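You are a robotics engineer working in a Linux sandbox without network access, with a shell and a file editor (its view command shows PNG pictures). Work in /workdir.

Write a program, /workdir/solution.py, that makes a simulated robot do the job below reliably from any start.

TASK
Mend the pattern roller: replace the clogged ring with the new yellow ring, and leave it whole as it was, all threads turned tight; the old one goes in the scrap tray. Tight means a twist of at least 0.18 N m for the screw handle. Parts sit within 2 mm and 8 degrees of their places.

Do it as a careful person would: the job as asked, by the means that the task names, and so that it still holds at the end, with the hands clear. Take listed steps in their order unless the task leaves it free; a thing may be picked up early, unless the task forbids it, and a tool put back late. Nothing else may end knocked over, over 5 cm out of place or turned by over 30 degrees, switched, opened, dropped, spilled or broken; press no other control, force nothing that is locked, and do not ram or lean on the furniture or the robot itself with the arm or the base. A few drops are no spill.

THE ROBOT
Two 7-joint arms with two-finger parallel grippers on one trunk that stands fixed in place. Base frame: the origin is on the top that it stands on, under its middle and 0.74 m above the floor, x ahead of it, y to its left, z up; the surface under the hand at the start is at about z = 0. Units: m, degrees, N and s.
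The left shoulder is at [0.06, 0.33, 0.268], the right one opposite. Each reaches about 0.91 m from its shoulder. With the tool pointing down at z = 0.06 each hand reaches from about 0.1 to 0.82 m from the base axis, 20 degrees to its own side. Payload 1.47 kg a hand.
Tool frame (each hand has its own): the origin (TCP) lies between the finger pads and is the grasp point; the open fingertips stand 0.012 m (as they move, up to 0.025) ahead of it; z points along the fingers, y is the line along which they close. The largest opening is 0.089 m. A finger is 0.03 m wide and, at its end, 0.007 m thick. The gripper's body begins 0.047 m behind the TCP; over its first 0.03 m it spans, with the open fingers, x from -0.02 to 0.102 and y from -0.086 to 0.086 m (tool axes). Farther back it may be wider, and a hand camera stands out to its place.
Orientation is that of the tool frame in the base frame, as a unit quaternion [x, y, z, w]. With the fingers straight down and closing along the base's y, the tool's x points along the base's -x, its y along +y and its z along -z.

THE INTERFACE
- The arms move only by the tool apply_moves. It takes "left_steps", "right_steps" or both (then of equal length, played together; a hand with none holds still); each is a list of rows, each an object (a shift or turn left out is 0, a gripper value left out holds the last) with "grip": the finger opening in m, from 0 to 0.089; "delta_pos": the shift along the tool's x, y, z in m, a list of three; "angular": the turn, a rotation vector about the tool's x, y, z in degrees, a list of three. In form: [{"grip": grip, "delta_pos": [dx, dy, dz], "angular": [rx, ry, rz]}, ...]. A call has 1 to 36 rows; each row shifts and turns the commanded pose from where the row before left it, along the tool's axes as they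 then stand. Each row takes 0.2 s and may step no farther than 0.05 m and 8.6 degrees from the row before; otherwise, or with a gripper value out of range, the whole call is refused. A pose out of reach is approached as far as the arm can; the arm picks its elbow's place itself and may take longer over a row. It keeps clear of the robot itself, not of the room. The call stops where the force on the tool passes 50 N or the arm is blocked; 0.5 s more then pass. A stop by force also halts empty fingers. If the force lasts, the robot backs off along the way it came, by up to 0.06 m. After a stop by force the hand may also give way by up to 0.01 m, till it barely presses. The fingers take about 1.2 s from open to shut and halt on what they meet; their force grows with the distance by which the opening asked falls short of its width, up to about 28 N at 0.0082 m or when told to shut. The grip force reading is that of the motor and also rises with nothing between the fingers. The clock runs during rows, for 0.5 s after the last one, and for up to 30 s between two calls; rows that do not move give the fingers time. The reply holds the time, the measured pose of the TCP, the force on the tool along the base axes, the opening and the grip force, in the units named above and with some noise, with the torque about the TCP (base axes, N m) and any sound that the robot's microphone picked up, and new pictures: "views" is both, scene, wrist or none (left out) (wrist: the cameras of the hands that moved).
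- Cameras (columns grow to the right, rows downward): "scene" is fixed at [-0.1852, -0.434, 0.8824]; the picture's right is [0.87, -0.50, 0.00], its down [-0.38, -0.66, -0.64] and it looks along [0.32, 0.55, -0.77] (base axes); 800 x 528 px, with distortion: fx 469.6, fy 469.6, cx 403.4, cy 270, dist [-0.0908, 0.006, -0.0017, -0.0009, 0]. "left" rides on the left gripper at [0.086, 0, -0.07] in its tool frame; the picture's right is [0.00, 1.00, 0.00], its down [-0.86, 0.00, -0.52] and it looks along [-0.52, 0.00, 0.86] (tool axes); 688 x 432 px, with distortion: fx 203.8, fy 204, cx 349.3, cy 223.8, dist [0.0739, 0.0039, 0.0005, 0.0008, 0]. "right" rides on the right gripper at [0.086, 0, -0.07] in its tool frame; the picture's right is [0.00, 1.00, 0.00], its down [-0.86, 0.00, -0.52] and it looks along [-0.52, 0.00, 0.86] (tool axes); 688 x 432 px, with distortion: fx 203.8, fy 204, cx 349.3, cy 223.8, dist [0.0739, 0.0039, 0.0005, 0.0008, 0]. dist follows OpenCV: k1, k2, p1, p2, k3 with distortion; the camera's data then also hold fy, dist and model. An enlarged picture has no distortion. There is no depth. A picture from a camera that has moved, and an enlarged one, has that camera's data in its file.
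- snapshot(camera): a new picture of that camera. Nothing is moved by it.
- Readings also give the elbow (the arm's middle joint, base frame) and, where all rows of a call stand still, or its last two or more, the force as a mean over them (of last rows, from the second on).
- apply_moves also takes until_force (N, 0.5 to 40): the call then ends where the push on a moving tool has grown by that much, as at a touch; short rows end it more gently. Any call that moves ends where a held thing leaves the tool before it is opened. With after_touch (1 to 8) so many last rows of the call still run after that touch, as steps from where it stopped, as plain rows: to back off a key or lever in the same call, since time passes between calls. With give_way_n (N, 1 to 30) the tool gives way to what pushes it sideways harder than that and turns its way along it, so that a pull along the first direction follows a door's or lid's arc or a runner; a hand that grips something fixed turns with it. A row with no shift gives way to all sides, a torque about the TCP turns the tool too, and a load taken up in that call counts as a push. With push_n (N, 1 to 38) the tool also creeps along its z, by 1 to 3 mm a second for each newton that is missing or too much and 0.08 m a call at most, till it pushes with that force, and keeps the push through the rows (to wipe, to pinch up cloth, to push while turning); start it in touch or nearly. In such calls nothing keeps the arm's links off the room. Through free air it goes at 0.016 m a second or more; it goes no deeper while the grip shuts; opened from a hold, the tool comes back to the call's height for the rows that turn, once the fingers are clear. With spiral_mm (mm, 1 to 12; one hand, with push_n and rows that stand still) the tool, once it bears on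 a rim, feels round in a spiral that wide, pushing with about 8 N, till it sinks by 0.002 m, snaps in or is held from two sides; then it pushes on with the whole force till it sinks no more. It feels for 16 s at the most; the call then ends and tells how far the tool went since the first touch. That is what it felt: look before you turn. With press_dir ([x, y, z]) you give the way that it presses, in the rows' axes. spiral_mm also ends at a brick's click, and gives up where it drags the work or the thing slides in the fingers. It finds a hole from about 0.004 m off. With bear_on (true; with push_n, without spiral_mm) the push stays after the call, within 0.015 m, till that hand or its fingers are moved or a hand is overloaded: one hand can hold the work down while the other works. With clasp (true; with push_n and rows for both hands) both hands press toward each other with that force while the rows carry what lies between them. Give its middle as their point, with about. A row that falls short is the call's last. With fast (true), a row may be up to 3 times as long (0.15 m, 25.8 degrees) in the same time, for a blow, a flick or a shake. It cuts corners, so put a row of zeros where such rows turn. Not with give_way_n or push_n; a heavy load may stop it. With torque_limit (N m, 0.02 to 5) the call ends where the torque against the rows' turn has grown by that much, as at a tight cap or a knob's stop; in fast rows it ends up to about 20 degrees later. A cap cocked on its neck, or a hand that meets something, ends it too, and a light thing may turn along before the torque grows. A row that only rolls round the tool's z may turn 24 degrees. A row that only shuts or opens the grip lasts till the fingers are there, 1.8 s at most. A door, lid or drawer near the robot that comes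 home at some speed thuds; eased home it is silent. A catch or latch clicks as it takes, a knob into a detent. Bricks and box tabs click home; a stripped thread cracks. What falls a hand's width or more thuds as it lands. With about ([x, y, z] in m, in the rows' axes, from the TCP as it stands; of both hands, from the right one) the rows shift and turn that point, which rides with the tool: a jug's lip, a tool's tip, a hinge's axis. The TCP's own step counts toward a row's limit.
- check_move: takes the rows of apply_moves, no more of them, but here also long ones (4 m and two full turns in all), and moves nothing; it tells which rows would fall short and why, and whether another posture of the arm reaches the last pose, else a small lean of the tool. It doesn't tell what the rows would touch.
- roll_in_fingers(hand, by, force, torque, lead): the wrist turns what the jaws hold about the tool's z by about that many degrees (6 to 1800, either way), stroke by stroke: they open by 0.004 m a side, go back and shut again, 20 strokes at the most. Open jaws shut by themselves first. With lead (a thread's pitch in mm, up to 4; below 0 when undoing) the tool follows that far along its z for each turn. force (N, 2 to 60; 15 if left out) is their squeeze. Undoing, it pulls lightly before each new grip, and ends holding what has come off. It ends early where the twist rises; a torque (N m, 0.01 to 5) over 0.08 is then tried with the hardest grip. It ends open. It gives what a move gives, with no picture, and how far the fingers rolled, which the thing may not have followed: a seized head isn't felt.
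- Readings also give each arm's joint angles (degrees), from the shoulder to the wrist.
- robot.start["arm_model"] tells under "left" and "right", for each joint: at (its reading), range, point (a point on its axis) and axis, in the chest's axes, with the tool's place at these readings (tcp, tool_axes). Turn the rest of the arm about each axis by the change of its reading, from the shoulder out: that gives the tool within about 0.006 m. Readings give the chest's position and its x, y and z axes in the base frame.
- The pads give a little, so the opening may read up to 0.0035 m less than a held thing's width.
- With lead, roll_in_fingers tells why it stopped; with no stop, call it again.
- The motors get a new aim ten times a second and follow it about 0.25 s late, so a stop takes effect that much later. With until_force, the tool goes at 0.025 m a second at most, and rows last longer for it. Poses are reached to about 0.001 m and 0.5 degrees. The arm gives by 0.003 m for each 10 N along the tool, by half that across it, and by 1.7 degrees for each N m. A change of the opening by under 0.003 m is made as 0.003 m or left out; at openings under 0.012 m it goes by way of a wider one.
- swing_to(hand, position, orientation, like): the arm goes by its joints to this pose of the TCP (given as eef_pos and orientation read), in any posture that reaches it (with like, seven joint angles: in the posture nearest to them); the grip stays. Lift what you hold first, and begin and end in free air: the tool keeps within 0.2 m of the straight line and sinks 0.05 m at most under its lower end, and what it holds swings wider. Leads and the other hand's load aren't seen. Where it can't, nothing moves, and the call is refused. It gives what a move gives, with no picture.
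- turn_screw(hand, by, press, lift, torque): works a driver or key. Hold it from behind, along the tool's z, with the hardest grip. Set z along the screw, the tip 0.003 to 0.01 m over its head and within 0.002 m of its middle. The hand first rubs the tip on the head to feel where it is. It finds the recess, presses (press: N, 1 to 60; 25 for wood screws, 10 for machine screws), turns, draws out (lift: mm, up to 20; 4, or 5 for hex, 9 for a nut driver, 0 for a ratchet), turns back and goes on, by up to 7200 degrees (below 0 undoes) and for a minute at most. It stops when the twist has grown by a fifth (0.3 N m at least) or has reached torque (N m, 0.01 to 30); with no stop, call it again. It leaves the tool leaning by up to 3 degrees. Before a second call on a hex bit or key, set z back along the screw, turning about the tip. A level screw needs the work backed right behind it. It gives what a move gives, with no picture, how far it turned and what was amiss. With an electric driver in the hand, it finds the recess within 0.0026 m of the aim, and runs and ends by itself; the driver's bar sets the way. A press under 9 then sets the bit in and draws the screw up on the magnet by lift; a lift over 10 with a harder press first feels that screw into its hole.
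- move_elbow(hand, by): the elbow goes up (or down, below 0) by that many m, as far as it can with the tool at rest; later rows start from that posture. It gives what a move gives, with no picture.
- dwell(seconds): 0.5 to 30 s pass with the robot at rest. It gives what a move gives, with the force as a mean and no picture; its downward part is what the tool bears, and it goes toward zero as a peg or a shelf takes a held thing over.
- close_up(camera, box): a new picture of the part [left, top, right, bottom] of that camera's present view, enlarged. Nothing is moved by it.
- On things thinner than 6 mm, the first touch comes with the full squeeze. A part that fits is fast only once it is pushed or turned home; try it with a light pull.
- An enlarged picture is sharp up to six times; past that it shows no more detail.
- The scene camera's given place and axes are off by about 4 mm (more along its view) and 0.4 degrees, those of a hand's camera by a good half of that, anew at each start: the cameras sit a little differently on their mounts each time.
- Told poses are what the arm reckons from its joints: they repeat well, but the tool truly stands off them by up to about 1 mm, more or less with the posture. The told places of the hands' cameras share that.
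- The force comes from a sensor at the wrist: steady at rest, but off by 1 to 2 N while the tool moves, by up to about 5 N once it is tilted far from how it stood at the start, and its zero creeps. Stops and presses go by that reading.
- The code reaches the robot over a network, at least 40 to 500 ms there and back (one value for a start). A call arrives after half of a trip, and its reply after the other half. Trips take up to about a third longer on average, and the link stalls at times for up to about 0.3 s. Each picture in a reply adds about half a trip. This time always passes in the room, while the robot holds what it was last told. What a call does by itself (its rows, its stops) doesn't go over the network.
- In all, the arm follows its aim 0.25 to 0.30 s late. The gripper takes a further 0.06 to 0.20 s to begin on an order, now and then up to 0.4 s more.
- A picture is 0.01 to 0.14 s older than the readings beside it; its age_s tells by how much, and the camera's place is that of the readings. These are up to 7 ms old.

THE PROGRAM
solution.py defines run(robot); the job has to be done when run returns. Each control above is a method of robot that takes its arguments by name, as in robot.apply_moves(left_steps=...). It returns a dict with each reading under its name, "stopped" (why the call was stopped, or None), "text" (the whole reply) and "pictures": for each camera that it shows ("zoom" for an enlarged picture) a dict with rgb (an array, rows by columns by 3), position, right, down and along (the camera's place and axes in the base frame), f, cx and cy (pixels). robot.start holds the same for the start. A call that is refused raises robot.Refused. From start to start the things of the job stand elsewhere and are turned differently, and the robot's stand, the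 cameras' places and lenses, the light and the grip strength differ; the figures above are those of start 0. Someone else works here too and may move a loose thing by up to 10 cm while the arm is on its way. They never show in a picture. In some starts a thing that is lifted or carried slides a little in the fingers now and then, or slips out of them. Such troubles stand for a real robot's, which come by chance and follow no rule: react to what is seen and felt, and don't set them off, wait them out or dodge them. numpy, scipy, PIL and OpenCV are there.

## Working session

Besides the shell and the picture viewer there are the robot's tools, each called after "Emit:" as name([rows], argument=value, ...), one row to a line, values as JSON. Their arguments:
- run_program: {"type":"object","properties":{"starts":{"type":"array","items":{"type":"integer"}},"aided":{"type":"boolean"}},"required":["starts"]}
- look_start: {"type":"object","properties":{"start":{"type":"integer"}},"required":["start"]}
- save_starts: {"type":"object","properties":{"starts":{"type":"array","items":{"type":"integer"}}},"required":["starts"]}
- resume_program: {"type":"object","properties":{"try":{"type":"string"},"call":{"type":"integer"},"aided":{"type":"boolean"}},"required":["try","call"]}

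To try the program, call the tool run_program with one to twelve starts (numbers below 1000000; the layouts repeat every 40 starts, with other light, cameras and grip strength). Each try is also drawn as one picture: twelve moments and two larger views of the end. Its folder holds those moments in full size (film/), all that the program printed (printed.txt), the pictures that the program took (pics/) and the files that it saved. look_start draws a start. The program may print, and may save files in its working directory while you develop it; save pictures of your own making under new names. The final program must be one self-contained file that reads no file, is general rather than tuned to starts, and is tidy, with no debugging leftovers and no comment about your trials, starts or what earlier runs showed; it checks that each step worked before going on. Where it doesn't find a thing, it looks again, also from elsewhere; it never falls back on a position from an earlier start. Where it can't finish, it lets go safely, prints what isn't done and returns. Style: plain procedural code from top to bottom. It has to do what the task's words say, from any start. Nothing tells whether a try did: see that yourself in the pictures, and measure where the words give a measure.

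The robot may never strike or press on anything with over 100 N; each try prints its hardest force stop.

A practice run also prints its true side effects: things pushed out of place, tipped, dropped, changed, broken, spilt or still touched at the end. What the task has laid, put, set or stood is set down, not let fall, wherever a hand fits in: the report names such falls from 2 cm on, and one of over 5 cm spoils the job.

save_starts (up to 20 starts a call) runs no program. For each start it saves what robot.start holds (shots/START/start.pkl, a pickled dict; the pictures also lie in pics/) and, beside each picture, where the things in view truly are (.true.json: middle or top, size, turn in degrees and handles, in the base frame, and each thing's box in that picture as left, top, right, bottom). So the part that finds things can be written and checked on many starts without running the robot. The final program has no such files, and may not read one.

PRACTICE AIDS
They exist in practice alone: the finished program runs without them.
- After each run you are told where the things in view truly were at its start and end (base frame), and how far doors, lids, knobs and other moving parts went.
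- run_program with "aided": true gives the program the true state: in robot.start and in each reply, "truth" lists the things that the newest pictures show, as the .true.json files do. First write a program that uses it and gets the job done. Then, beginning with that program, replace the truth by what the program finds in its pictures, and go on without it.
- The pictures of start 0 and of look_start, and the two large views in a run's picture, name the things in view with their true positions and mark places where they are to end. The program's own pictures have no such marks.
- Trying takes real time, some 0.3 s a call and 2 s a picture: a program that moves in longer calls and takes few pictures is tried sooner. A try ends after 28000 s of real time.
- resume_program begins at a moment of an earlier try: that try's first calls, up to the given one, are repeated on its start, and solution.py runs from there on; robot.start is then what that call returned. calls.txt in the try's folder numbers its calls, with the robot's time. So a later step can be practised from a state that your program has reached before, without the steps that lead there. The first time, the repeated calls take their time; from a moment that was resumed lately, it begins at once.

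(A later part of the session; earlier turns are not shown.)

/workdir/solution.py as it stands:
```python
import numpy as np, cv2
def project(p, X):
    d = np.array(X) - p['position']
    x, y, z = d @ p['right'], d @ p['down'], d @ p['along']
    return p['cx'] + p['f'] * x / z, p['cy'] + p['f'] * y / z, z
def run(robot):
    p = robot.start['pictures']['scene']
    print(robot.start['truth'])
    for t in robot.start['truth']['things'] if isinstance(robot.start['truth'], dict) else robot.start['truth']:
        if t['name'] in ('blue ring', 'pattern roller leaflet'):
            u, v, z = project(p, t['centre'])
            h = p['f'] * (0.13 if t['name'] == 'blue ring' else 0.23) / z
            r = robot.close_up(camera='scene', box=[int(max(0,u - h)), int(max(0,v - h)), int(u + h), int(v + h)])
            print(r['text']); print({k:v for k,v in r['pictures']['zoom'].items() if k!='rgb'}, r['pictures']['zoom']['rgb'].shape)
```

Emit:
run_program(starts=[18,12], aided=true)

```text
start 18: the program ran to its end; ended at 1 s after 2 calls; force stops 0; side effects: none; picture: runs/004_start18/film.png
truly, at the start (base frame, m): green ring middle [0.18, 0.09, 0.071], turned -90.0 degrees; spacer middle [0.18, 0.09, 0.084], turned -90.0 degrees; yellow ring middle [0.011, 0.101, 0.009], turned 66.0 degrees; spacer middle [0.18, 0.09, 0.111], turned -90.0 degrees; blue ring middle [0.18, 0.09, 0.125], turned -90.0 degrees; spacer middle [0.18, 0.09, 0.138], turned -90.0 degrees; red ring middle [0.18, 0.09, 0.152], turned -90.0 degrees; screw handle middle [0.18, 0.09, 0.188], turned -90.0 degrees; clogged ring middle [0.18, 0.09, 0.098], turned -90.0 degrees; scrap top [0.209, -0.021, 0.004], turned 8.0 degrees; pattern roller leaflet middle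 [0.466, 0.022, 0.133], turned -91.0 degrees; triangular tile middle [0.202, 0.581, 0.006], turned -70.0 degrees; roller spindle middle [0.18, 0.09, 0.091], turned -90.0 degrees; arched tile middle [0.2, 0.65, 0.006], turned -110.0 degrees; scrap tray middle [0.209, -0.021, 0.011], turned 8.0 degrees; oval tile middle [0.12, 0.58, 0.006], turned -120.0 degrees
truly, at the end (base frame, m): green ring middle [0.18, 0.09, 0.071], turned -90.0 degrees; spacer middle [0.18, 0.09, 0.084], turned -90.0 degrees; yellow ring middle [0.011, 0.101, 0.009], turned 66.0 degrees; spacer middle [0.18, 0.09, 0.111], turned -90.0 degrees; blue ring middle [0.18, 0.09, 0.125], turned -90.0 degrees; spacer middle [0.18, 0.09, 0.138], turned -90.0 degrees; red ring middle [0.18, 0.09, 0.152], turned -90.0 degrees; screw handle middle [0.18, 0.09, 0.188], turned -90.0 degrees; clogged ring middle [0.18, 0.09, 0.098], turned -90.0 degrees; scrap top [0.209, -0.021, 0.004], turned 8.0 degrees; pattern roller leaflet middle [0.466, 0.022, 0.133], turned -91.0 degrees; triangular tile middle [0.202, 0.581, 0.006], turned -70.0 degrees; roller spindle middle [0.18, 0.09, 0.091], turned -90.0 degrees; arched tile middle [0.2, 0.65, 0.006], turned -110.0 degrees; scrap tray middle [0.209, -0.021, 0.011], turned 8.0 degrees; oval tile middle [0.12, 0.58, 0.006], turned -120.0 degrees
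g', 'centre': [0.011, 0.101, 0.009], 'size': [0.048, 0.048, 0.018], 'yaw': 66.0, 'tilt': 0, 'foot_top_z': [0.0, 0.018]}, {'name': 'spacer', 'centre': [0.18, 0.09, 0.111], 'size': [0.032, 0.032, 0.009], 'yaw': -90.0, 'tilt': 0, 'foot_top_z': [0.107, 0.116]}, {'name': 'blue ring', 'centre': [0.18, 0.09, 0.125], 'size': [0.048, 0.048, 0.018], 'yaw': -90.0, 'tilt': 0, 'foot_top_z': [0.116, 0.134]}, {'name': 'spacer', 'centre': [0.18, 0.09, 0.138], 'size': [0.032, 0.032, 0.009], 'yaw': -90.0, 'tilt': 0, 'foot_top_z': [0.134, 0.143]}, {'name': 'red ring', 'centre': [0.18, 0.09, 0.152], 'size': [0.048, 0.048, 0.018], 'yaw': -90.0, 'tilt': 0, 'foot_top_z': [0.143, 0.161]}, {'name': 'screw handle', 'centre': [0.18, 0.09, 0.188], 'size': [0.036, 0.036, 0.054], 'yaw': -90.0, 'tilt': 0, 'foot_top_z': [0.161, 0.215]}, {'name': 'clogged ring', 'centre': [0.18, 0.09, 0.098], 'size': [0.048, 0.048, 0.018], 'yaw': -90.0, 'tilt': 0, 'foot_top_z': [0.089, 0.107]}, {'name': 'scrap', 'top': [0.209, -0.021, 0.004], 'size': [0.114, 0.094], 'yaw': 8.0}, {'name': 'pattern roller leaflet', 'centre': [0.466, 0.022, 0.133], 'size': [0.42, 0.193, 0.265], 'yaw': -91.0, 'tilt': 0, 'foot_top_z': [0.0, 0.265]}, {'name': 'triangular tile', 'centre': [0.202, 0.581, 0.006], 'size': [0.025, 0.022, 0.011], 'yaw': -70.0, 'tilt': 0, 'foot_top_z': [0.0, 0.011]}, {'name': 'roller spindle', 'centre': [0.18, 0.09, 0.091], 'size': [0.036, 0.036, 0.166], 'yaw': -90.0, 'tilt': 0, 'foot_top_z': [0.008, 0.174]}, {'name': 'arched tile', 'centre': [0.2, 0.65, 0.006], 'size': [0.024, 0.018, 0.011], 'yaw': -110.0, 'tilt': 0, 'foot_top_z': [0.0, 0.011]}, {'name': 'scrap tray', 'centre': [0.209, -0.021, 0.011], 'size': [0.12, 0.1, 0.022], 'yaw': 8.0, 'tilt': 0, 'foot_top_z': [0.0, 0.022]}, {'name': 'oval tile', 'centre': [0.12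, 0.58, 0.006], 'size': [0.027, 0.017, 0.011], 'yaw': -120.0, 'tilt': 0, 'foot_top_z': [0.0, 0.011]}]
2.88 times; it has an f, cx and cy of its own
{'position': array([-0.5672, -0.4336,  0.3747]), 'right': array([ 0.6273, -0.7788,  0.    ]), 'down': array([-0.1498, -0.1206, -0.9813]), 'along': array([ 0.7642,  0.6156, -0.1923]), 'f': 1888.9, 'cx': 277.3, 'cy': 121.1, 'age_s': 0.075} (525, 800, 3)
1.89 times; it has an f, cx and cy of its own
{'position': array([-0.5672, -0.4336,  0.3747]), 'right': array([ 0.6273, -0.7788,  0.    ]), 'down': array([-0.1498, -0.1206, -0.9813]), 'along': array([ 0.7642,  0.6156, -0.1923]), 'f': 1239.6, 'cx': 66.9, 'cy': 231.2, 'age_s': 0.057} (525, 800, 3)

start 12: the program ran to its end; ended at 0 s after 2 calls; force stops 0; side effects: none; picture: runs/004_start12/film.png
truly, at the start (base frame, m): green ring middle [0.13, 0.14, 0.071], turned -90.0 degrees; yellow ring middle [0.237, -0.062, 0.009], turned -46.0 degrees; blue ring middle [0.13, 0.14, 0.125], turned -90.0 degrees; red ring middle [0.13, 0.14, 0.152], turned -90.0 degrees; screw handle middle [0.13, 0.14, 0.188], turned -90.0 degrees; clogged ring middle [0.13, 0.14, 0.098], turned -90.0 degrees; scrap top [0.08, -0.16, 0.004], turned -90.0 degrees; pattern roller leaflet middle [0.431, 0.086, 0.133], turned -90.0 degrees
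truly, at the end (base frame, m): green ring middle [0.13, 0.14, 0.071], turned -90.0 degrees; yellow ring middle [0.237, -0.062, 0.009], turned -46.0 degrees; blue ring middle [0.13, 0.14, 0.125], turned -90.0 degrees; red ring middle [0.13, 0.14, 0.152], turned -90.0 degrees; screw handle middle [0.13, 0.14, 0.188], turned -90.0 degrees; clogged ring middle [0.13, 0.14, 0.098], turned -90.0 degrees; scrap top [0.08, -0.16, 0.004], turned -90.0 degrees; pattern roller leaflet middle [0.431, 0.086, 0.133], turned -90.0 degrees
[{'name': 'green ring', 'centre': [0.13, 0.14, 0.071], 'size': [0.048, 0.048, 0.018], 'yaw': -90.0, 'tilt': 0, 'foot_top_z': [0.062, 0.08]}, {'name': 'yellow ring', 'centre': [0.237, -0.062, 0.009], 'size': [0.048, 0.048, 0.018], 'yaw': -46.0, 'tilt': 0, 'foot_top_z': [0.0, 0.018]}, {'name': 'blue ring', 'centre': [0.13, 0.14, 0.125], 'size': [0.048, 0.048, 0.018], 'yaw': -90.0, 'tilt': 0, 'foot_top_z': [0.116, 0.134]}, {'name': 'red ring', 'centre': [0.13, 0.14, 0.152], 'size': [0.048, 0.048, 0.018], 'yaw': -90.0, 'tilt': 0, 'foot_top_z': [0.143, 0.161]}, {'name': 'screw handle', 'centre': [0.13, 0.14, 0.188], 'size': [0.036, 0.036, 0.054], 'yaw': -90.0, 'tilt': 0, 'foot_top_z': [0.161, 0.215]}, {'name': 'clogged ring', 'centre': [0.13, 0.14, 0.098], 'size': [0.048, 0.048, 0.018], 'yaw': -90.0, 'tilt': 0, 'foot_top_z': [0.089, 0.107]}, {'name': 'scrap', 'top': [0.08, -0.16, 0.004], 'size': [0.114, 0.094], 'yaw': -90.0}, {'name': 'pattern roller leaflet', 'centre': [0.431, 0.086, 0.133], 'size': [0.42, 0.193, 0.265], 'yaw': -90.0, 'tilt': 0, 'foot_top_z': [0.0, 0.265]}]
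3.09 times; it has an f, cx and cy of its own
{'position': array([-0.1038, -0.008 ,  0.7813]), 'right': array([-0.1415, -0.9899,  0.    ]), 'down': array([-0.921 ,  0.1317, -0.3667]), 'along': array([ 0.363 , -0.0519, -0.9303]), 'f': 1359.2, 'cx': 764.0, 'cy': 172.5, 'age_s': 0.049} (525, 800, 3)
1.94 times; it has an f, cx and cy of its own
{'position': array([-0.1038, -0.008 ,  0.7813]), 'right': array([-0.1415, -0.9899,  0.    ]), 'down': array([-0.921 ,  0.1317, -0.3667]), 'along': array([ 0.363 , -0.0519, -0.9303]), 'f': 851.9, 'cx': 593.9, 'cy': 538.1, 'age_s': 0.036} (525, 800, 3)
```

```bash
cd /workdir; ls runs/004_start18 runs/004_start18/pics runs/004_start12/pics; cat runs/004_start18/calls.txt
```

```text
runs/004_start12/pics:
000_left.json
000_left.png
000_right.json
000_right.png
000_scene.json
000_scene.png
001_zoom.json
001_zoom.png
002_zoom.json
002_zoom.png

runs/004_start18:
calls.txt
film
film.png
pics
printed.txt
solution.py

runs/004_start18/pics:
000_left.json
000_left.png
000_right.json
000_right.png
000_scene.json
000_scene.png
001_zoom.json
001_zoom.png
002_zoom.json
002_zoom.png
1 0.3 s close_up
2 0.7 s close_up
```

View /workdir/runs/004_start18/pics/001_zoom.png

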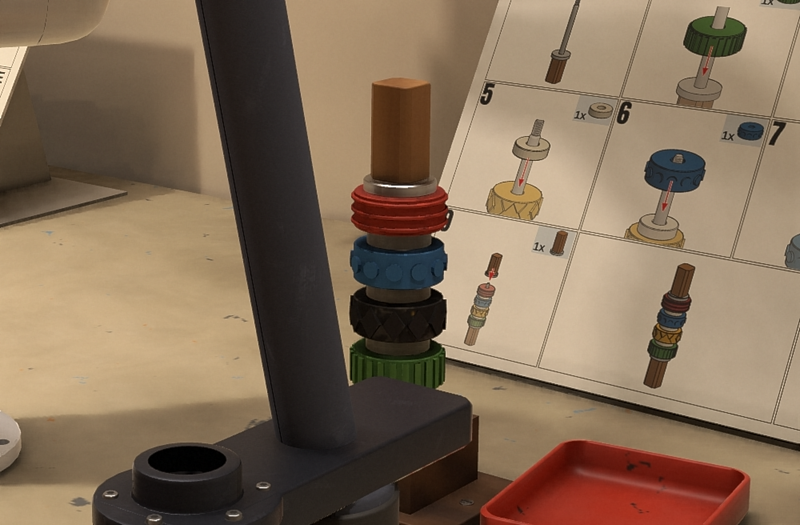

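View /workdir/runs/004_start12/pics/002_zoom.png

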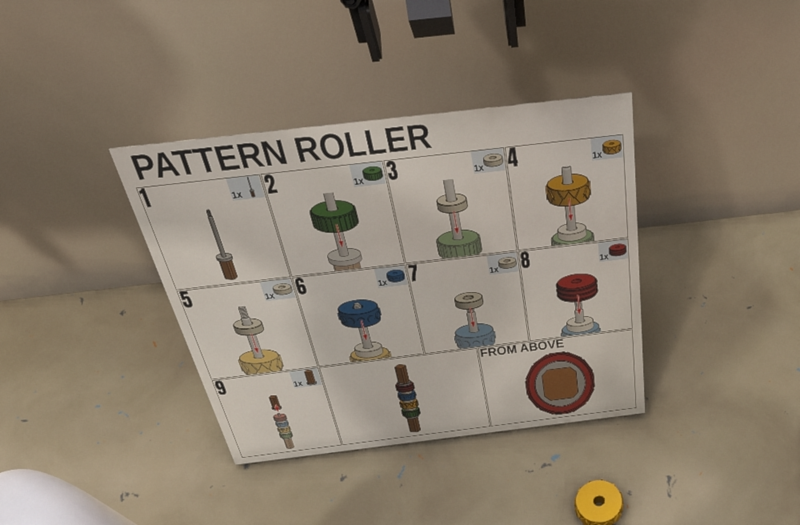

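```bash
cd /workdir; cat > lib0.py <<'EOF'
import numpy as np, cv2, pickle
from scipy.spatial.transform import Rotation as Rot
S = {}
def note(r):
    S.update({k: v for k, v in r.items() if k != 'pictures'})
    return r
def pose(h):
    return np.array(S[h + '_eef_pos']), Rot.from_quat(S[h + '_orientation']).as_matrix()
def attitude(yaw, tilt):
    a, t = np.radians([yaw, tilt])
    x = np.array([np.cos(t) * np.cos(a), np.cos(t) * np.sin(a), np.sin(t)])
    z = np.array([np.sin(t) * np.cos(a), np.sin(t) * np.sin(a), -np.cos(t)])
    return np.column_stack([x, np.cross(z, x), z])
def rows_to(p0, R0, p1, R1, step=0.04, turn=8.0, grip=None):
    rv = Rot.from_matrix(R0.T @ R1).as_rotvec()
    n = int(max(1, np.ceil(np.linalg.norm(p1 - p0) / step), np.ceil(np.degrees(np.linalg.norm(rv)) / turn)))
    rows = []
    for i in range(n):
        R = R0 @ Rot.from_rotvec(rv * i / n).as_matrix()
        row = {'delta_pos': (R.T @ (p1 - p0) / n).tolist(), 'angular': np.degrees(rv / n).tolist()}
        if grip is not None: row['grip'] = grip
        rows.append(row)
    return rows
def go(robot, h, p, R=None, step=0.04, grip=None, **kw):
    p0, R0 = pose(h)
    rows = rows_to(p0, R0, np.array(p, float), R0 if R is None else R, step, grip=grip)
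    for i in range(0, len(rows), 36):
        r = note(robot.apply_moves(**{h + '_steps': rows[i:i + 36]}, **kw))
    q, Q = pose(h)
    print('go', np.round(p, 4), 'err', np.round((q - p) * 1000, 1), 'ang', round(np.degrees(Rot.from_matrix(Q.T @ (R0 if R is None else R)).magnitude()), 2), r['stopped'], S[h + '_force'], S[h + '_width'], S[h+'_joint angles'], S['clock'])
    return r
def grip(robot, h, w):
    r = note(robot.apply_moves(**{h + '_steps': [{'grip': w}]}))
    print('grip', w, S[h + '_width'], S[h + '_grip_force'], S[h + '_force'], S[h + '_eef_pos'], r['stopped'])
    return r
def project(p, X):
    d = np.array(X) - p['position']
    x, y, z = d @ p['right'], d @ p['down'], d @ p['along']
    x, y = x / z, y / z
    k = p.get('dist', [0] * 5); r2 = x * x + y * y
    s = 1 + k[0] * r2 + k[1] * r2 * r2
    return p['cx'] + p['f'] * x * s, p['cy'] + p['f'] * y * s, z
def zoom(robot, cam, X, size):
    p = robot.snapshot(camera=cam)['pictures'][cam]
    u, v, z = project(p, X)
    h = p['f'] * size / z
    H, W = p['rgb'].shape[:2]
    return robot.close_up(camera=cam, box=[int(max(0, u - h)), int(max(0, v - h)), int(min(W, u + h)), int(min(H, v + h))])['pictures']['zoom']
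def truth(name):
    return [t for t in S['truth'] if t['name'] == name]
EOF
cat > t1.py <<'EOF'
def run(robot):
    note(robot.start)
    c = np.array(truth('screw handle')[0]['centre']); c[2] = 0
    h = 'right'
    go(robot, h, [0.2, 0.0, 0.36], attitude(85, 31))
    robot.snapshot(camera=h)
    go(robot, h, c + [0, 0, 0.26], attitude(85, 45))
    zoom(robot, h, c + [0, 0, 0.2], 0.05)
    go(robot, h, c + [0.02, -0.07, 0.20], attitude(85, 45))
    go(robot, h, c + [0.02, -0.07, 0.12], attitude(85, 60))
    zoom(robot, h, c + [0, 0, 0.13], 0.09)
    zoom(robot, h, c + [0, 0, 0.03], 0.07)
    go(robot, h, c + [0.02, -0.07, 0.26], attitude(85, 45))
    go(robot, h, c + [0, 0, 0.26], attitude(85, 0))
    go(robot, h, c + [0, 0, 0.20], attitude(85, 0))
    zoom(robot, h, c + [0, 0, 0.19], 0.05)
    grip(robot, h, 0.0)
    print(S['text'])
    r = note(robot.roll_in_fingers(hand=h, by=-360, lead=-1.5, force=30))
    print(r['text'])
    zoom(robot, h, c + [0, 0, 0.19], 0.05)
    print(robot.snapshot(camera='scene')['truth'])
EOF
cat lib0.py t1.py > solution.py
```

```text
(no output)
```

Emit:
run_program(starts=[1], aided=true)

```text
start 1: the program ran to its end; ended at 23 s after 21 calls; force stops 0; side effects: none; picture: runs/005_start1/film.png
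truly, at the start (base frame, m): green ring middle [0.13, 0.14, 0.071], turned -90.0 degrees; yellow ring middle [0.232, 0.086, 0.009], turned 98.0 degrees; spacer middle [0.13, 0.14, 0.111], turned -90.0 degrees; blue ring middle [0.13, 0.14, 0.125], turned -90.0 degrees; spacer middle [0.13, 0.14, 0.138], turned -90.0 degrees; red ring middle [0.13, 0.14, 0.152], turned -90.0 degrees; screw handle middle [0.13, 0.14, 0.188], turned -90.0 degrees; clogged ring middle [0.13, 0.14, 0.098], turned -90.0 degrees; scrap top [0.08, -0.16, 0.004], turned -90.0 degrees; pattern roller leaflet middle [0.415, 0.185, 0.133], turned -102.0 degrees; triangular tile middle [0.152, 0.631, 0.006], turned -70.0 degrees; arched tile middle [0.15, 0.7, 0.006], turned -110.0 degrees; roller spindle middle [0.13, 0.14, 0.091], turned -90.0 degrees; oval tile middle [0.07, 0.63, 0.006], turned -120.0 degrees
truly, at the end (base frame, m): green ring middle [0.13, 0.14, 0.071], turned -90.0 degrees; yellow ring middle [0.232, 0.086, 0.009], turned 98.0 degrees; spacer middle [0.13, 0.14, 0.111], turned -90.0 degrees; blue ring middle [0.13, 0.14, 0.125], turned -90.0 degrees; spacer middle [0.13, 0.14, 0.138], turned -90.0 degrees; red ring middle [0.13, 0.14, 0.152], turned -90.0 degrees; screw handle middle [0.13, 0.14, 0.188], turned -90.0 degrees; clogged ring middle [0.13, 0.14, 0.098], turned -90.0 degrees; scrap top [0.08, -0.16, 0.004], turned -90.0 degrees; roller spindle middle [0.13, 0.14, 0.091], turned -90.0 degrees; pattern roller leaflet middle [0.415, 0.185, 0.133], turned -102.0 degrees; scrap tray middle [0.08, -0.16, 0.011], turned -90.0 degrees; triangular tile middle [0.152, 0.631, 0.006], turned -70.0 degrees; arched tile middle [0.15, 0.7, 0.006], turned -110.0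 degrees; oval tile middle [0.07, 0.63, 0.006], turned -120.0 degrees
ht_force: [-0.2, -0.2, 0.0]
right_mean force: [-0.18, -0.25, -0.04]
right_ft_torque: [0.03, -0.04, -0.01]
right_width: 0.0
right_grip_force: 18.1
right_joint angles: [23.9, -16.7, 51.9, 124.7, 17.5, 56.9, -17.8]
right_elbow: [-0.0061, -0.3142, 0.558]
chest position: [0.0001, -0.0001, 0.2681]
chest axes: [[1.0, 0.0, 0.0], [0.0, 1.0, 0.0], [0.0, 0.0, 1.0]]
fingers rolled: 0.0
strokes: 0
stopped: the jaws are shut, and hold nothing
[{'name': 'green ring', 'centre': [0.13, 0.14, 0.071], 'size': [0.048, 0.048, 0.018], 'yaw': -90.0, 'tilt': 0, 'foot_top_z': [0.062, 0.08]}, {'name': 'yellow ring', 'centre': [0.232, 0.086, 0.009], 'size': [0.048, 0.048, 0.018], 'yaw': 98.0, 'tilt': 0, 'foot_top_z': [0.0, 0.018]}, {'name': 'spacer', 'centre': [0.13, 0.14, 0.111], 'size': [0.032, 0.032, 0.009], 'yaw': -90.0, 'tilt': 0, 'foot_top_z': [0.107, 0.116]}, {'name': 'blue ring', 'centre': [0.13, 0.14, 0.125], 'size': [0.048, 0.048, 0.018], 'yaw': -90.0, 'tilt': 0, 'foot_top_z': [0.116, 0.134]}, {'name': 'spacer', 'centre': [0.13, 0.14, 0.138], 'size': [0.032, 0.032, 0.009], 'yaw': -90.0, 'tilt': 0, 'foot_top_z': [0.134, 0.143]}, {'name': 'red ring', 'centre': [0.13, 0.14, 0.152], 'size': [0.048, 0.048, 0.018], 'yaw': -90.0, 'tilt': 0, 'foot_top_z': [0.143, 0.161]}, {'name': 'screw handle', 'centre': [0.13, 0.14, 0.188], 'size': [0.036, 0.036, 0.054], 'yaw': -90.0, 'tilt': 0, 'foot_top_z': [0.161, 0.215]}, {'name': 'clogged ring', 'centre': [0.13, 0.14, 0.098], 'size': [0.048, 0.048, 0.018], 'yaw': -90.0, 'tilt': 0, 'foot_top_z': [0.089, 0.107]}, {'name': 'scrap', 'top': [0.08, -0.16, 0.004], 'size': [0.114, 0.094], 'yaw': -90.0}, {'name': 'roller spindle', 'centre': [0.13, 0.14, 0.091], 'size': [0.036, 0.036, 0.166], 'yaw':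 -90.0, 'tilt': 0, 'foot_top_z': [0.008, 0.174]}, {'name': 'pattern roller leaflet', 'centre': [0.415, 0.185, 0.133], 'size': [0.42, 0.193, 0.265], 'yaw': -102.0, 'tilt': 0, 'foot_top_z': [0.0, 0.265]}, {'name': 'scrap tray', 'centre': [0.08, -0.16, 0.011], 'size': [0.12, 0.1, 0.022], 'yaw': -90.0, 'tilt': 0, 'foot_top_z': [0.0, 0.022]}, {'name': 'triangular tile', 'centre': [0.152, 0.631, 0.006], 'size': [0.025, 0.022, 0.011], 'yaw': -70.0, 'tilt': 0, 'foot_top_z': [0.0, 0.011]}, {'name': 'arched tile', 'centre': [0.15, 0.7, 0.006], 'size': [0.024, 0.018, 0.011], 'yaw': -110.0, 'tilt': 0, 'foot_top_z': [0.0, 0.011]}, {'name': 'oval tile', 'centre': [0.07, 0.63, 0.006], 'size': [0.027, 0.017, 0.011], 'yaw': -120.0, 'tilt': 0, 'foot_top_z': [0.0, 0.011]}]
```

```bash
cd /workdir; cut -c1-260 runs/005_start1/printed.txt | head -60; ls runs/005_start1/pics
```

```text
go [0.2  0.   0.36] err [ 0.2  0.  -0.3] ang 0.19 None [-0.7, -0.6, 0.2] 0.0888 [34.5, -48.9, 17.2, 142.6, 34.8, 62.4, -46.4] 3.3
go [0.13 0.14 0.26] err [-0.4 -0.5  1.3] ang 0.31 None [-0.5, -1.2, 0.7] 0.0888 [47.9, -24.6, 38.9, 148.1, 65.8, 12.5, -54.9] 5.6
go [0.15 0.07 0.2 ] err [-0.4  0.3  0. ] ang 0.27 None [-0.7, -0.9, 0.1] 0.0888 [57.0, -27.5, 30.3, 158.8, 93.5, 9.8, -84.6] 7.8
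go [0.15 0.07 0.12] err [0.1 0.2 0.3] ang 0.33 None [-0.3, -1.4, 0.7] 0.0888 [25.0, -19.3, 55.1, 162.6, 156.8, 35.4, -149.9] 9.3
go [0.15 0.07 0.26] err [-0.1 -0.6 -0.6] ang 0.37 None [-0.4, -1.0, 0.5] 0.0888 [53.0, -39.6, 27.8, 159.4, 64.4, 21.4, -57.2] 12.8
go [0.13 0.14 0.26] err [  4.5 -15.    0.3] ang 10.14 None [-0.2, -0.8, 0.1] 0.0888 [24.0, -16.9, 51.6, 124.8, 18.0, 57.0, -18.3] 14.6
go [0.13 0.14 0.2 ] err [  4.5 -15.1  59.3] ang 10.15 None [-0.3, -0.5, 0.1] 0.0888 [24.0, -16.9, 51.6, 124.9, 18.0, 56.8, -18.2] 15.7
grip 0.0 0.0 18.7 [-0.2, -0.3, -0.1] [0.1345, 0.1251, 0.2594] None
clock: 18.8
left_eef_pos: [0.3692, 0.5238, 0.324]
left_orientation: [0.0, 1.0, 0.0, 0.0]
left_force: [0.1, 0.0, -0.3]
left_mean force: [0.13, 0.04, -0.2]
left_ft_torque: [0.0, 0.02, 0.01]
left_width: 0.0888
left_grip_force: 0.1
left_joint angles: [-47.8, -22.8, 12.9, 123.0, 5.0, 79.4, 143.1]
left_elbow: [0.0241, 0.2731, 0.558]
right_eef_pos: [0.1345, 0.1251, 0.2594]
right_orientation: [0.734, 0.673, 0.064, -0.058]
right_force: [-0.2, -0.3, -0.1]
right_mean force: [-0.2, -0.25, -0.05]
right_ft_torque: [0.04, -0.02, 0.0]
right_width: 0.0
right_grip_force: 18.7
right_joint angles: [23.9, -16.7, 51.9, 124.7, 17.5, 56.9, -17.8]
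right_elbow: [-0.0061, -0.3142, 0.558]
right joints allow a turn about the tool's z of: [220.0, 0.0]
chest position: [0.0001, -0.0001, 0.2681]
chest axes: [[1.0, 0.0, 0.0], [0.0, 1.0, 0.0], [0.0, 0.0, 1.0]]
clock: 21.1
left_eef_pos: [0.3692, 0.5238, 0.324]
left_orientation: [0.0, 1.0, 0.0, 0.0]
left_force: [0.2, 0.0, -0.2]
left_mean force: [0.15, 0.05, -0.21]
left_ft_torque: [0.0, 0.03, 0.02]
left_width: 0.0888
left_grip_force: 0.2
left_joint angles: [-47.8, -22.8, 12.9, 123.0, 5.0, 79.4, 143.1]
left_elbow: [0.0241, 0.2731, 0.558]
right_eef_pos: [0.1345, 0.1251, 0.2594]
right_orientation: [0.734, 0.673, 0.064, -0.058]
right_force: [-0.2, -0.2, 0.0]
right_mean force: [-0.18, -0.25, -0.04]
right_ft_torque: [0.03, -0.04, -0.01]
right_width: 0.0
right_grip_force: 18.1
right_joint angles: [23.9, -16.7, 51.9, 124.7, 17.5, 56.9, -17.8]
right_elbow: [-0.0061, -0.3142, 0.558]
chest position: [0.0001, -0.0001, 0.2681]
chest axes: [[1.0, 0.0, 0.0], [0.0, 1.0, 0.0], [0.0, 0.0, 1.0]]
fingers rolled: 0.0
strokes: 0
stopped: the jaws are shut, and hold nothing
[{'name': 'green ring', 'centre': [0.13, 0.14, 0.071], 'size': [0.048, 0.048, 0.018], 'yaw': -90.0, 'tilt': 0, 'foot_top_z': [0.062, 0.08]}, {'name': 'yellow ring', 'centre': [0.232, 0.086, 0.009], 'size': [0.048, 0.048, 0.018], 'yaw': 98.0, 'tilt': 0, 'foot_t
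000_left.json
000_left.png
000_right.json
000_right.png
000_scene.json
000_scene.png
002_right.json
002_right.png
005_right.json
005_right.png
006_zoom.json
006_zoom.png
009_right.json
009_right.png
010_zoom.json
010_zoom.png
011_right.json
011_right.png
012_zoom.json
012_zoom.png
017_right.json
017_right.png
019_zoom.json
019_zoom.png
023_right.json
023_right.png
024_zoom.json
024_zoom.png
025_scene.json
025_scene.png
```

View /workdir/runs/005_start1/film.png

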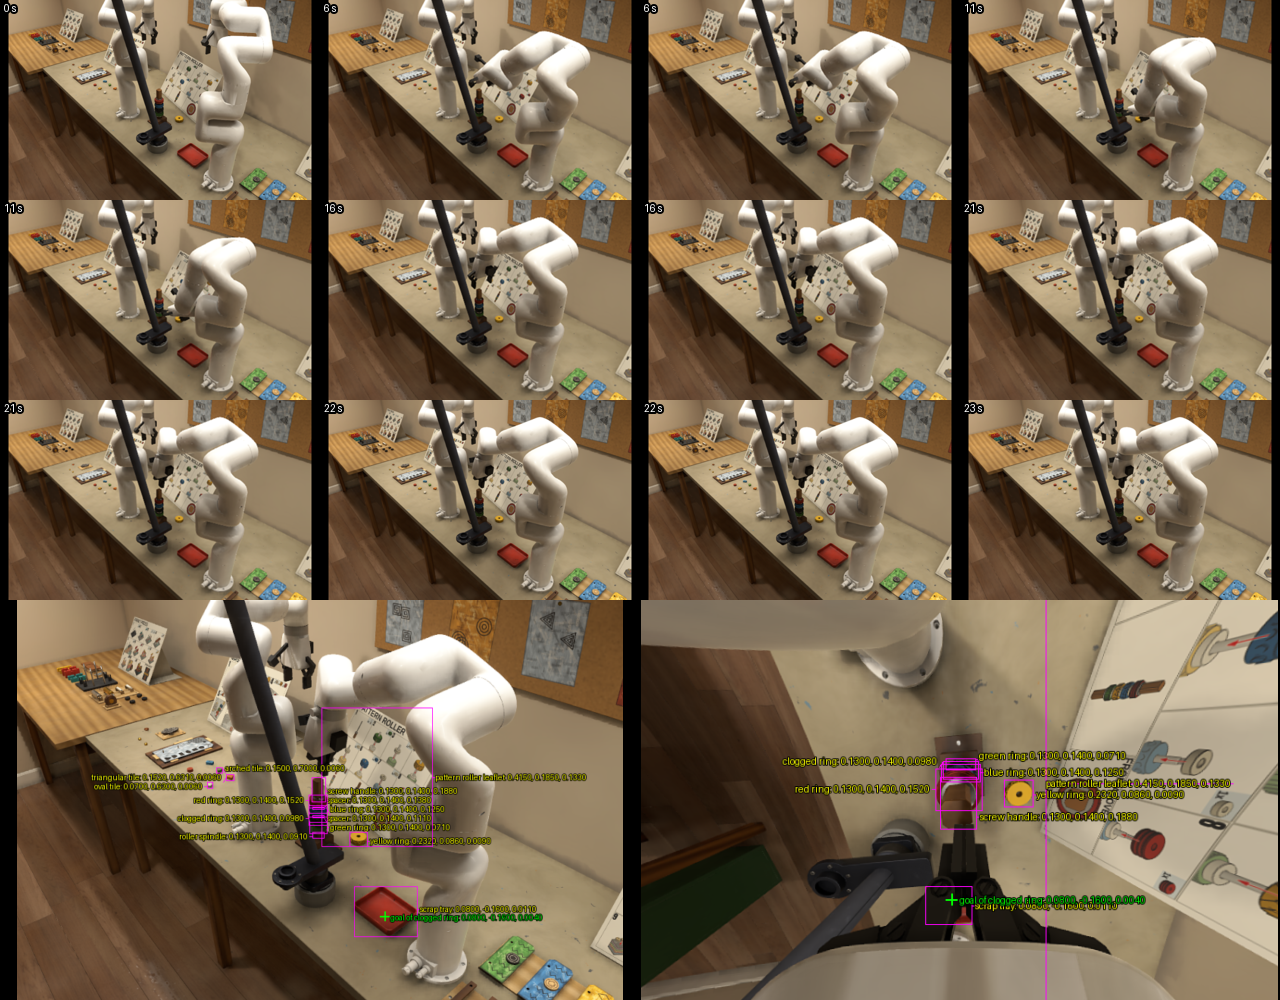

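```bash
cd /workdir; cat > mont.py <<'EOF'
import sys
from PIL import Image, ImageDraw
out, cols, w = sys.argv[1], int(sys.argv[2]), int(sys.argv[3])
fs = sys.argv[4:]
ims = [Image.open(f).convert('RGB') for f in fs]
h = int(w * ims[0].height / ims[0].width)
W = Image.new('RGB', (cols * w, h * ((len(ims) + cols - 1) // cols)))
for i, (f, im) in enumerate(zip(fs, ims)):
    s = min(w / im.width, h / im.height)
    im = im.resize((int(im.width * s), int(im.height * s)), Image.LANCZOS)
    ImageDraw.Draw(im).text((4, 4), '/'.join(f.replace('/pics','').split('/')[-2:]), fill=(0, 255, 255))
    W.paste(im, ((i % cols) * w, (i // cols) * h))
W.save(out)
EOF
P=runs/005_start1/pics; python3 mont.py v/a.png 2 688 $P/002_right.png $P/005_right.png $P/006_zoom.png $P/009_right.png $P/010_zoom.png $P/012_zoom.png; cat $P/006_zoom.json
```

```text
{"position": [0.1308, 0.1498, 0.3718], "right": [0.9963, -0.0862, -0.0013], "down": [-0.0839, -0.9662, -0.2439], "along": [0.0197, 0.2431, -0.9698], "f": 732.9, "cx": 345.1, "cy": -7.8, "age_s": 0.124}
```

View /workdir/v/a.png

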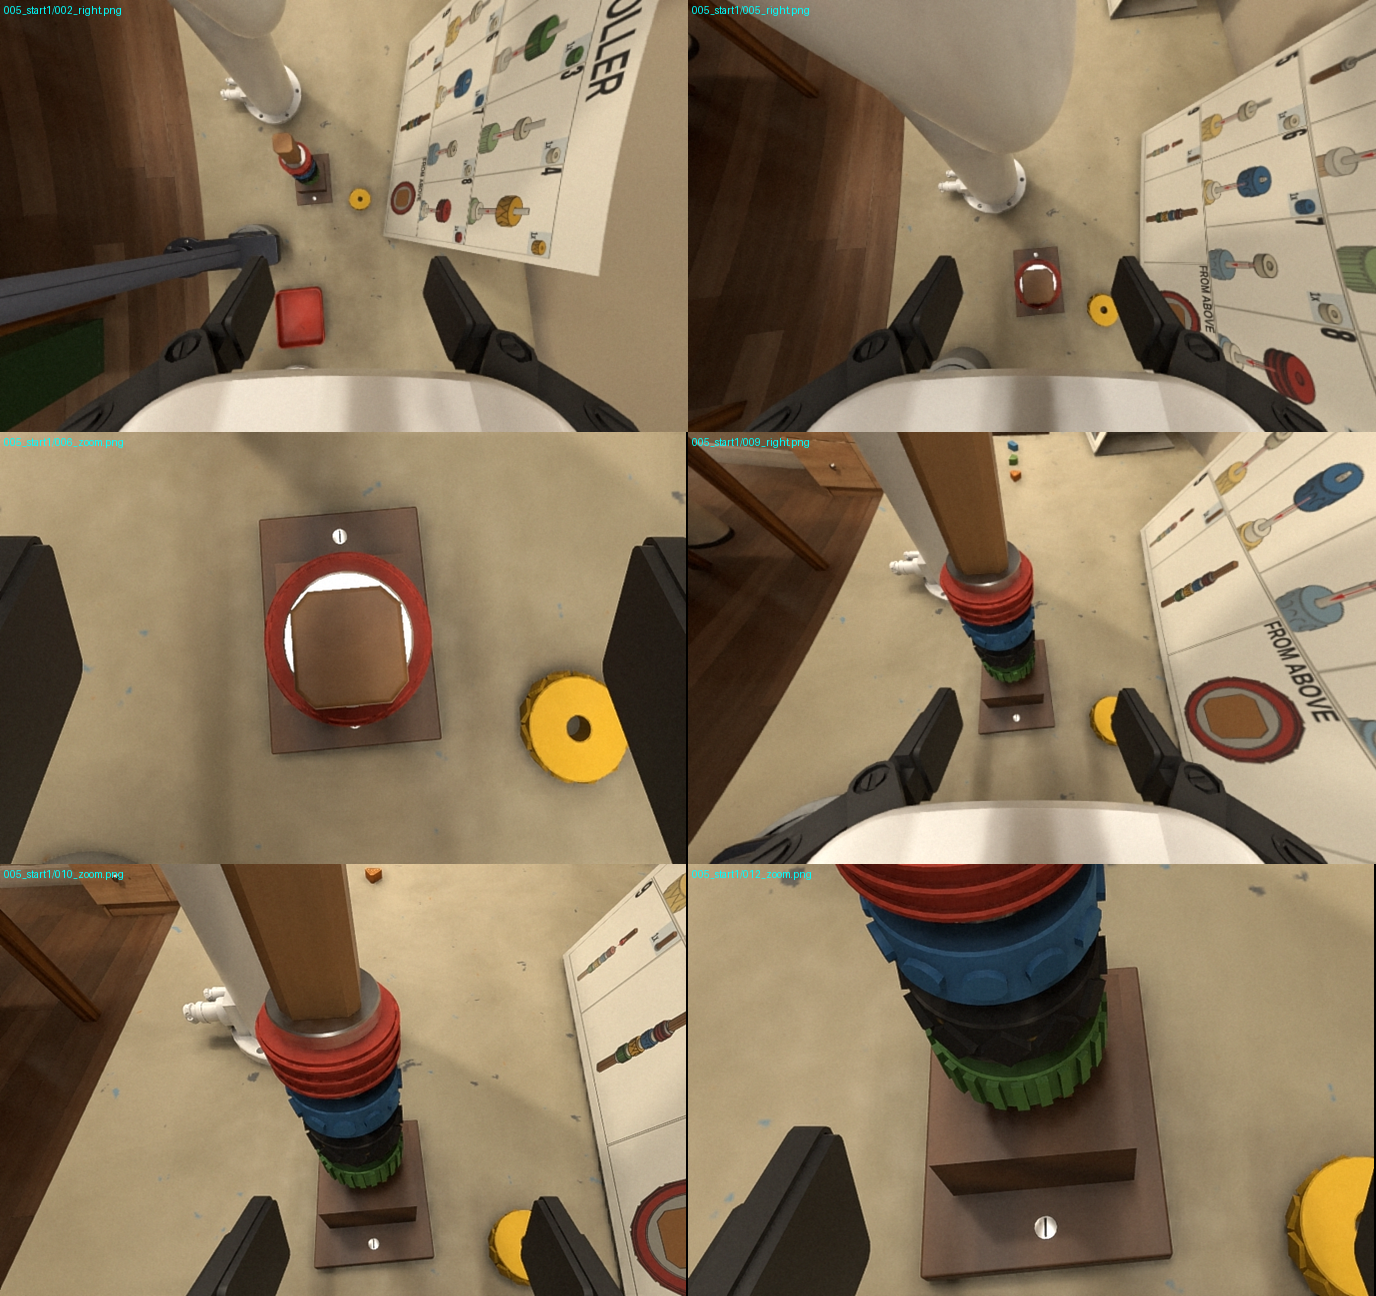

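```bash
cd /workdir; cat >> lib0.py <<'EOF'
def long_rows(h, way):
    p0, R0 = pose(h); rows = []
    for p, R in way:
        p = np.array(p, float)
        rows.append({'delta_pos': (R0.T @ (p - p0)).tolist(), 'angular': np.degrees(Rot.from_matrix(R0.T @ R).as_rotvec()).tolist()})
        p0, R0 = p, R
    return rows
def check(robot, h, way):
    return robot.check_move(**{h + '_steps': long_rows(h, way)})
EOF
cat > t2.py <<'EOF'
def run(robot):
    note(robot.start)
    c = np.array(truth('screw handle')[0]['centre']); c[2] = 0
    h = 'right'
    go(robot, h, [0.2, 0.0, 0.36], attitude(85, 31))
    first = True
    for rep in range(2):
      for tilt, z in ((0, 0.2), (45, 0.1)):
        for yaw in ((-90, -45, 0, 45, 90, 135, 180, 225) if tilt == 0 else (45, 65, 85, 105, 125, 145)):
            r = check(robot, h, [([0.2, 0.0, 0.36], attitude((85 + yaw) / 2, tilt)), (c + [0, 0, 0.26], attitude(yaw, tilt)), (c + [0, 0, z], attitude(yaw, tilt))])
            if first: print(r); first = False
            print(tilt, yaw, r['text'])
      if rep == 0:
        go(robot, 'left', [0.2, 0.62, 0.36], attitude(200, 0))
        robot.snapshot(camera='scene'); robot.snapshot(camera='right')
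EOF
cat lib0.py t2.py > solution.py
```

```text
(no output)
```

Emit:
run_program(starts=[1], aided=true)

```text
start 1: the program ran to its end; ended at 14 s after 32 calls; force stops 0; side effects: none; picture: runs/006_start1/film.png
truly, at the start (base frame, m): green ring middle [0.13, 0.14, 0.071], turned -90.0 degrees; yellow ring middle [0.232, 0.086, 0.009], turned 98.0 degrees; spacer middle [0.13, 0.14, 0.111], turned -90.0 degrees; blue ring middle [0.13, 0.14, 0.125], turned -90.0 degrees; spacer middle [0.13, 0.14, 0.138], turned -90.0 degrees; red ring middle [0.13, 0.14, 0.152], turned -90.0 degrees; screw handle middle [0.13, 0.14, 0.188], turned -90.0 degrees; clogged ring middle [0.13, 0.14, 0.098], turned -90.0 degrees; scrap top [0.08, -0.16, 0.004], turned -90.0 degrees; pattern roller leaflet middle [0.415, 0.185, 0.133], turned -102.0 degrees; triangular tile middle [0.152, 0.631, 0.006], turned -70.0 degrees; arched tile middle [0.15, 0.7, 0.006], turned -110.0 degrees; roller spindle middle [0.13, 0.14, 0.091], turned -90.0 degrees; oval tile middle [0.07, 0.63, 0.006], turned -120.0 degrees
truly, at the end (base frame, m): green ring middle [0.13, 0.14, 0.071], turned -90.0 degrees; yellow ring middle [0.232, 0.086, 0.009], turned 98.0 degrees; spacer middle [0.13, 0.14, 0.111], turned -90.0 degrees; blue ring middle [0.13, 0.14, 0.125], turned -90.0 degrees; spacer middle [0.13, 0.14, 0.138], turned -90.0 degrees; red ring middle [0.13, 0.14, 0.152], turned -90.0 degrees; screw handle middle [0.13, 0.14, 0.188], turned -90.0 degrees; clogged ring middle [0.13, 0.14, 0.098], turned -90.0 degrees; scrap top [0.08, -0.16, 0.004], turned -90.0 degrees; roller spindle middle [0.13, 0.14, 0.091], turned -90.0 degrees; triangular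 tile middle [0.152, 0.631, 0.006], turned -70.0 degrees; arched tile middle [0.15, 0.7, 0.006], turned -110.0 degrees; oval tile middle [0.07, 0.63, 0.006], turned -120.0 degrees; square tile middle [0.07, 0.7, 0.006], turned -65.0 degrees; oblong tile middle [0.15, 0.77, 0.006], turned -55.0 degrees; pattern roller leaflet middle [0.415, 0.185, 0.133], turned -102.0 degrees
 fall short: row 2, 3 (row 2: the arm would meet the other arm; short by 0.03 m and 11.0 degrees; another posture of the arm reaches the last pose)
45 45 right hand would fall short: row 3 (row 3: the arm would meet the robot's body; short by 0.039 m and 0.0 degrees; no clear posture reaches the last pose from here; it does with the tool turned by [7.0, 8.0, 11.0] degrees about the base axes)
45 65 every row is in reach
45 85 every row is in reach
45 105 every row is in reach
45 125 every row is in reach
45 145 every row is in reach
go [0.2  0.62 0.36] err [-0.5  0.5  0.4] ang 0.17 None [-0.2, -0.3, -0.3] 0.0888 [-59.5, -30.0, -3.5, 123.0, -1.7, 86.8, 137.6] 9.3
0 -90 right hand would fall short: row 2, 3 (row 2: the arm would meet the robot's body; short by 0.008 m and 4.0 degrees; another posture of the arm reaches the last pose)
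0 -45 right hand would fall short: row 2, 3 (row 2: the arm would meet the other arm; short by 0.008 m and 3.0 degrees; another posture of the arm reaches the last pose)
0 0 right hand would fall short: row 2, 3 (row 2: the arm would meet the other arm; short by 0.037 m and 9.0 degrees; another posture of the arm reaches the last pose)
0 45 right hand would fall short: row 2, 3 (row 2: the arm would meet the other arm; short by 0.029 m and 3.0 degrees; another posture of the arm reaches the last pose)
0 90 right hand would fall short: row 2, 3 (row 2: the arm would meet the other arm; short by 0.046 m and 1.0 degrees; no clear posture reaches the last pose from here; it does with the tool turned by [21.0, 21.0, 0.0] degrees about the base axes)
0 135 right hand would fall short: row 2, 3 (row 2: the arm would meet the other arm; short by 0.062 m and 8.0 degrees; another posture of the arm reaches the last pose)
0 180 right hand would fall short: row 2, 3 (row 2: the arm would meet the other arm; short by 0.018 m and 5.0 degrees; another posture of the arm reaches the last pose)
0 225 right hand would fall short: row 2, 3 (row 2: the arm would meet the other arm; short by 0.044 m and 17.0 degrees; another posture of the arm reaches the last pose)
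45 45 right hand would fall short: row 3 (row 3: the arm would meet the robot's body; short by 0.03 m and 0.0 degrees; no clear posture reaches the last pose from here; it does with the tool turned by [7.0, 8.0, 11.0] degrees about the base axes)
45 65 every row is in reach
45 85 every row is in reach
45 105 every row is in reach
45 125 every row is in reach
45 145 every row is in reach
```

```bash
cd /workdir; cut -c1-700 runs/006_start1/printed.txt | head -12; P=runs/006_start1/pics; ls $P; python3 mont.py v/a.png 2 800 $P/*_scene.png $P/0[1-9]*_right.png runs/005_start1/pics/025_scene.png
```

```text
go [0.2  0.   0.36] err [ 0.4 -0.2 -0.8] ang 0.24 None [-0.7, -0.6, 0.3] 0.0888 [34.6, -48.9, 17.0, 142.7, 35.0, 62.4, -46.5] 3.3
{'stopped': None, 'text': 'every row is in reach', 'every row is in reach': '', 'truth': [{'name': 'green ring', 'centre': [0.13, 0.14, 0.071], 'size': [0.048, 0.048, 0.018], 'yaw': -90.0, 'tilt': 0, 'foot_top_z': [0.062, 0.08]}, {'name': 'yellow ring', 'centre': [0.232, 0.086, 0.009], 'size': [0.048, 0.048, 0.018], 'yaw': 98.0, 'tilt': 0, 'foot_top_z': [0.0, 0.018]}, {'name': 'spacer', 'centre': [0.13, 0.14, 0.111], 'size': [0.032, 0.032, 0.009], 'yaw': -90.0, 'tilt': 0, 'foot_top_z': [0.107, 0.116]}, {'name': 'blue ring', 'centre': [0.13, 0.14, 0.125], 'size': [0.048, 0.048, 0.018], 'yaw': -90.0, 'tilt': 0, 'foot_top_z': [0.116, 0.134]}, {'name': 'spacer', 'centre': [0.13, 0.14, 0.138], 's
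0 -90 every row is in reach
0 -45 every row is in reach
0 0 right hand would fall short: row 2, 3 (row 2: the arm would meet the other arm; short by 0.022 m and 5.0 degrees; no clear posture reaches the last pose from here; it does with the tool turned by [15.0, 0.0, 0.0] degrees about the base axes)
0 45 right hand would fall short: row 2 (row 2: the arm would meet the other arm; short by 0.019 m and 2.0 degrees; another posture of the arm reaches the last pose)
0 90 right hand would fall short: row 2, 3 (row 2: the arm would meet the other arm; short by 0.038 m and 1.0 degrees; no clear posture reaches the last pose from here; it does with the tool turned by [21.0, 21.0, 0.0] degrees about the base axes)
0 135 right hand would fall short: row 2, 3 (row 2: the arm would meet the other arm; short by 0.057 m and 7.0 degrees; another posture of the arm reaches the last pose)
0 180 right hand would fall short: row 2, 3 (row 2: the arm would meet the other arm; short by 0.018 m and 5.0 degrees; no clear posture reaches the last pose from here; it does with the tool turned by [11.0, 11.0, 0.0] degrees about the base axes)
0 225 right hand would fall short: row 2, 3 (row 2: the arm would meet the other arm; short by 0.03 m and 11.0 degrees; another posture of the arm reaches the last pose)
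45 45 right hand would fall short: row 3 (row 3: the arm would meet the robot's body; short by 0.039 m and 0.0 degrees; no clear posture reaches the last pose from here; it does with the tool turned by [7.0, 8.0, 11.0] degrees about the base axes)
45 65 every row is in reach
000_left.json
000_left.png
000_right.json
000_right.png
000_scene.json
000_scene.png
018_scene.json
018_scene.png
019_right.json
019_right.png
```

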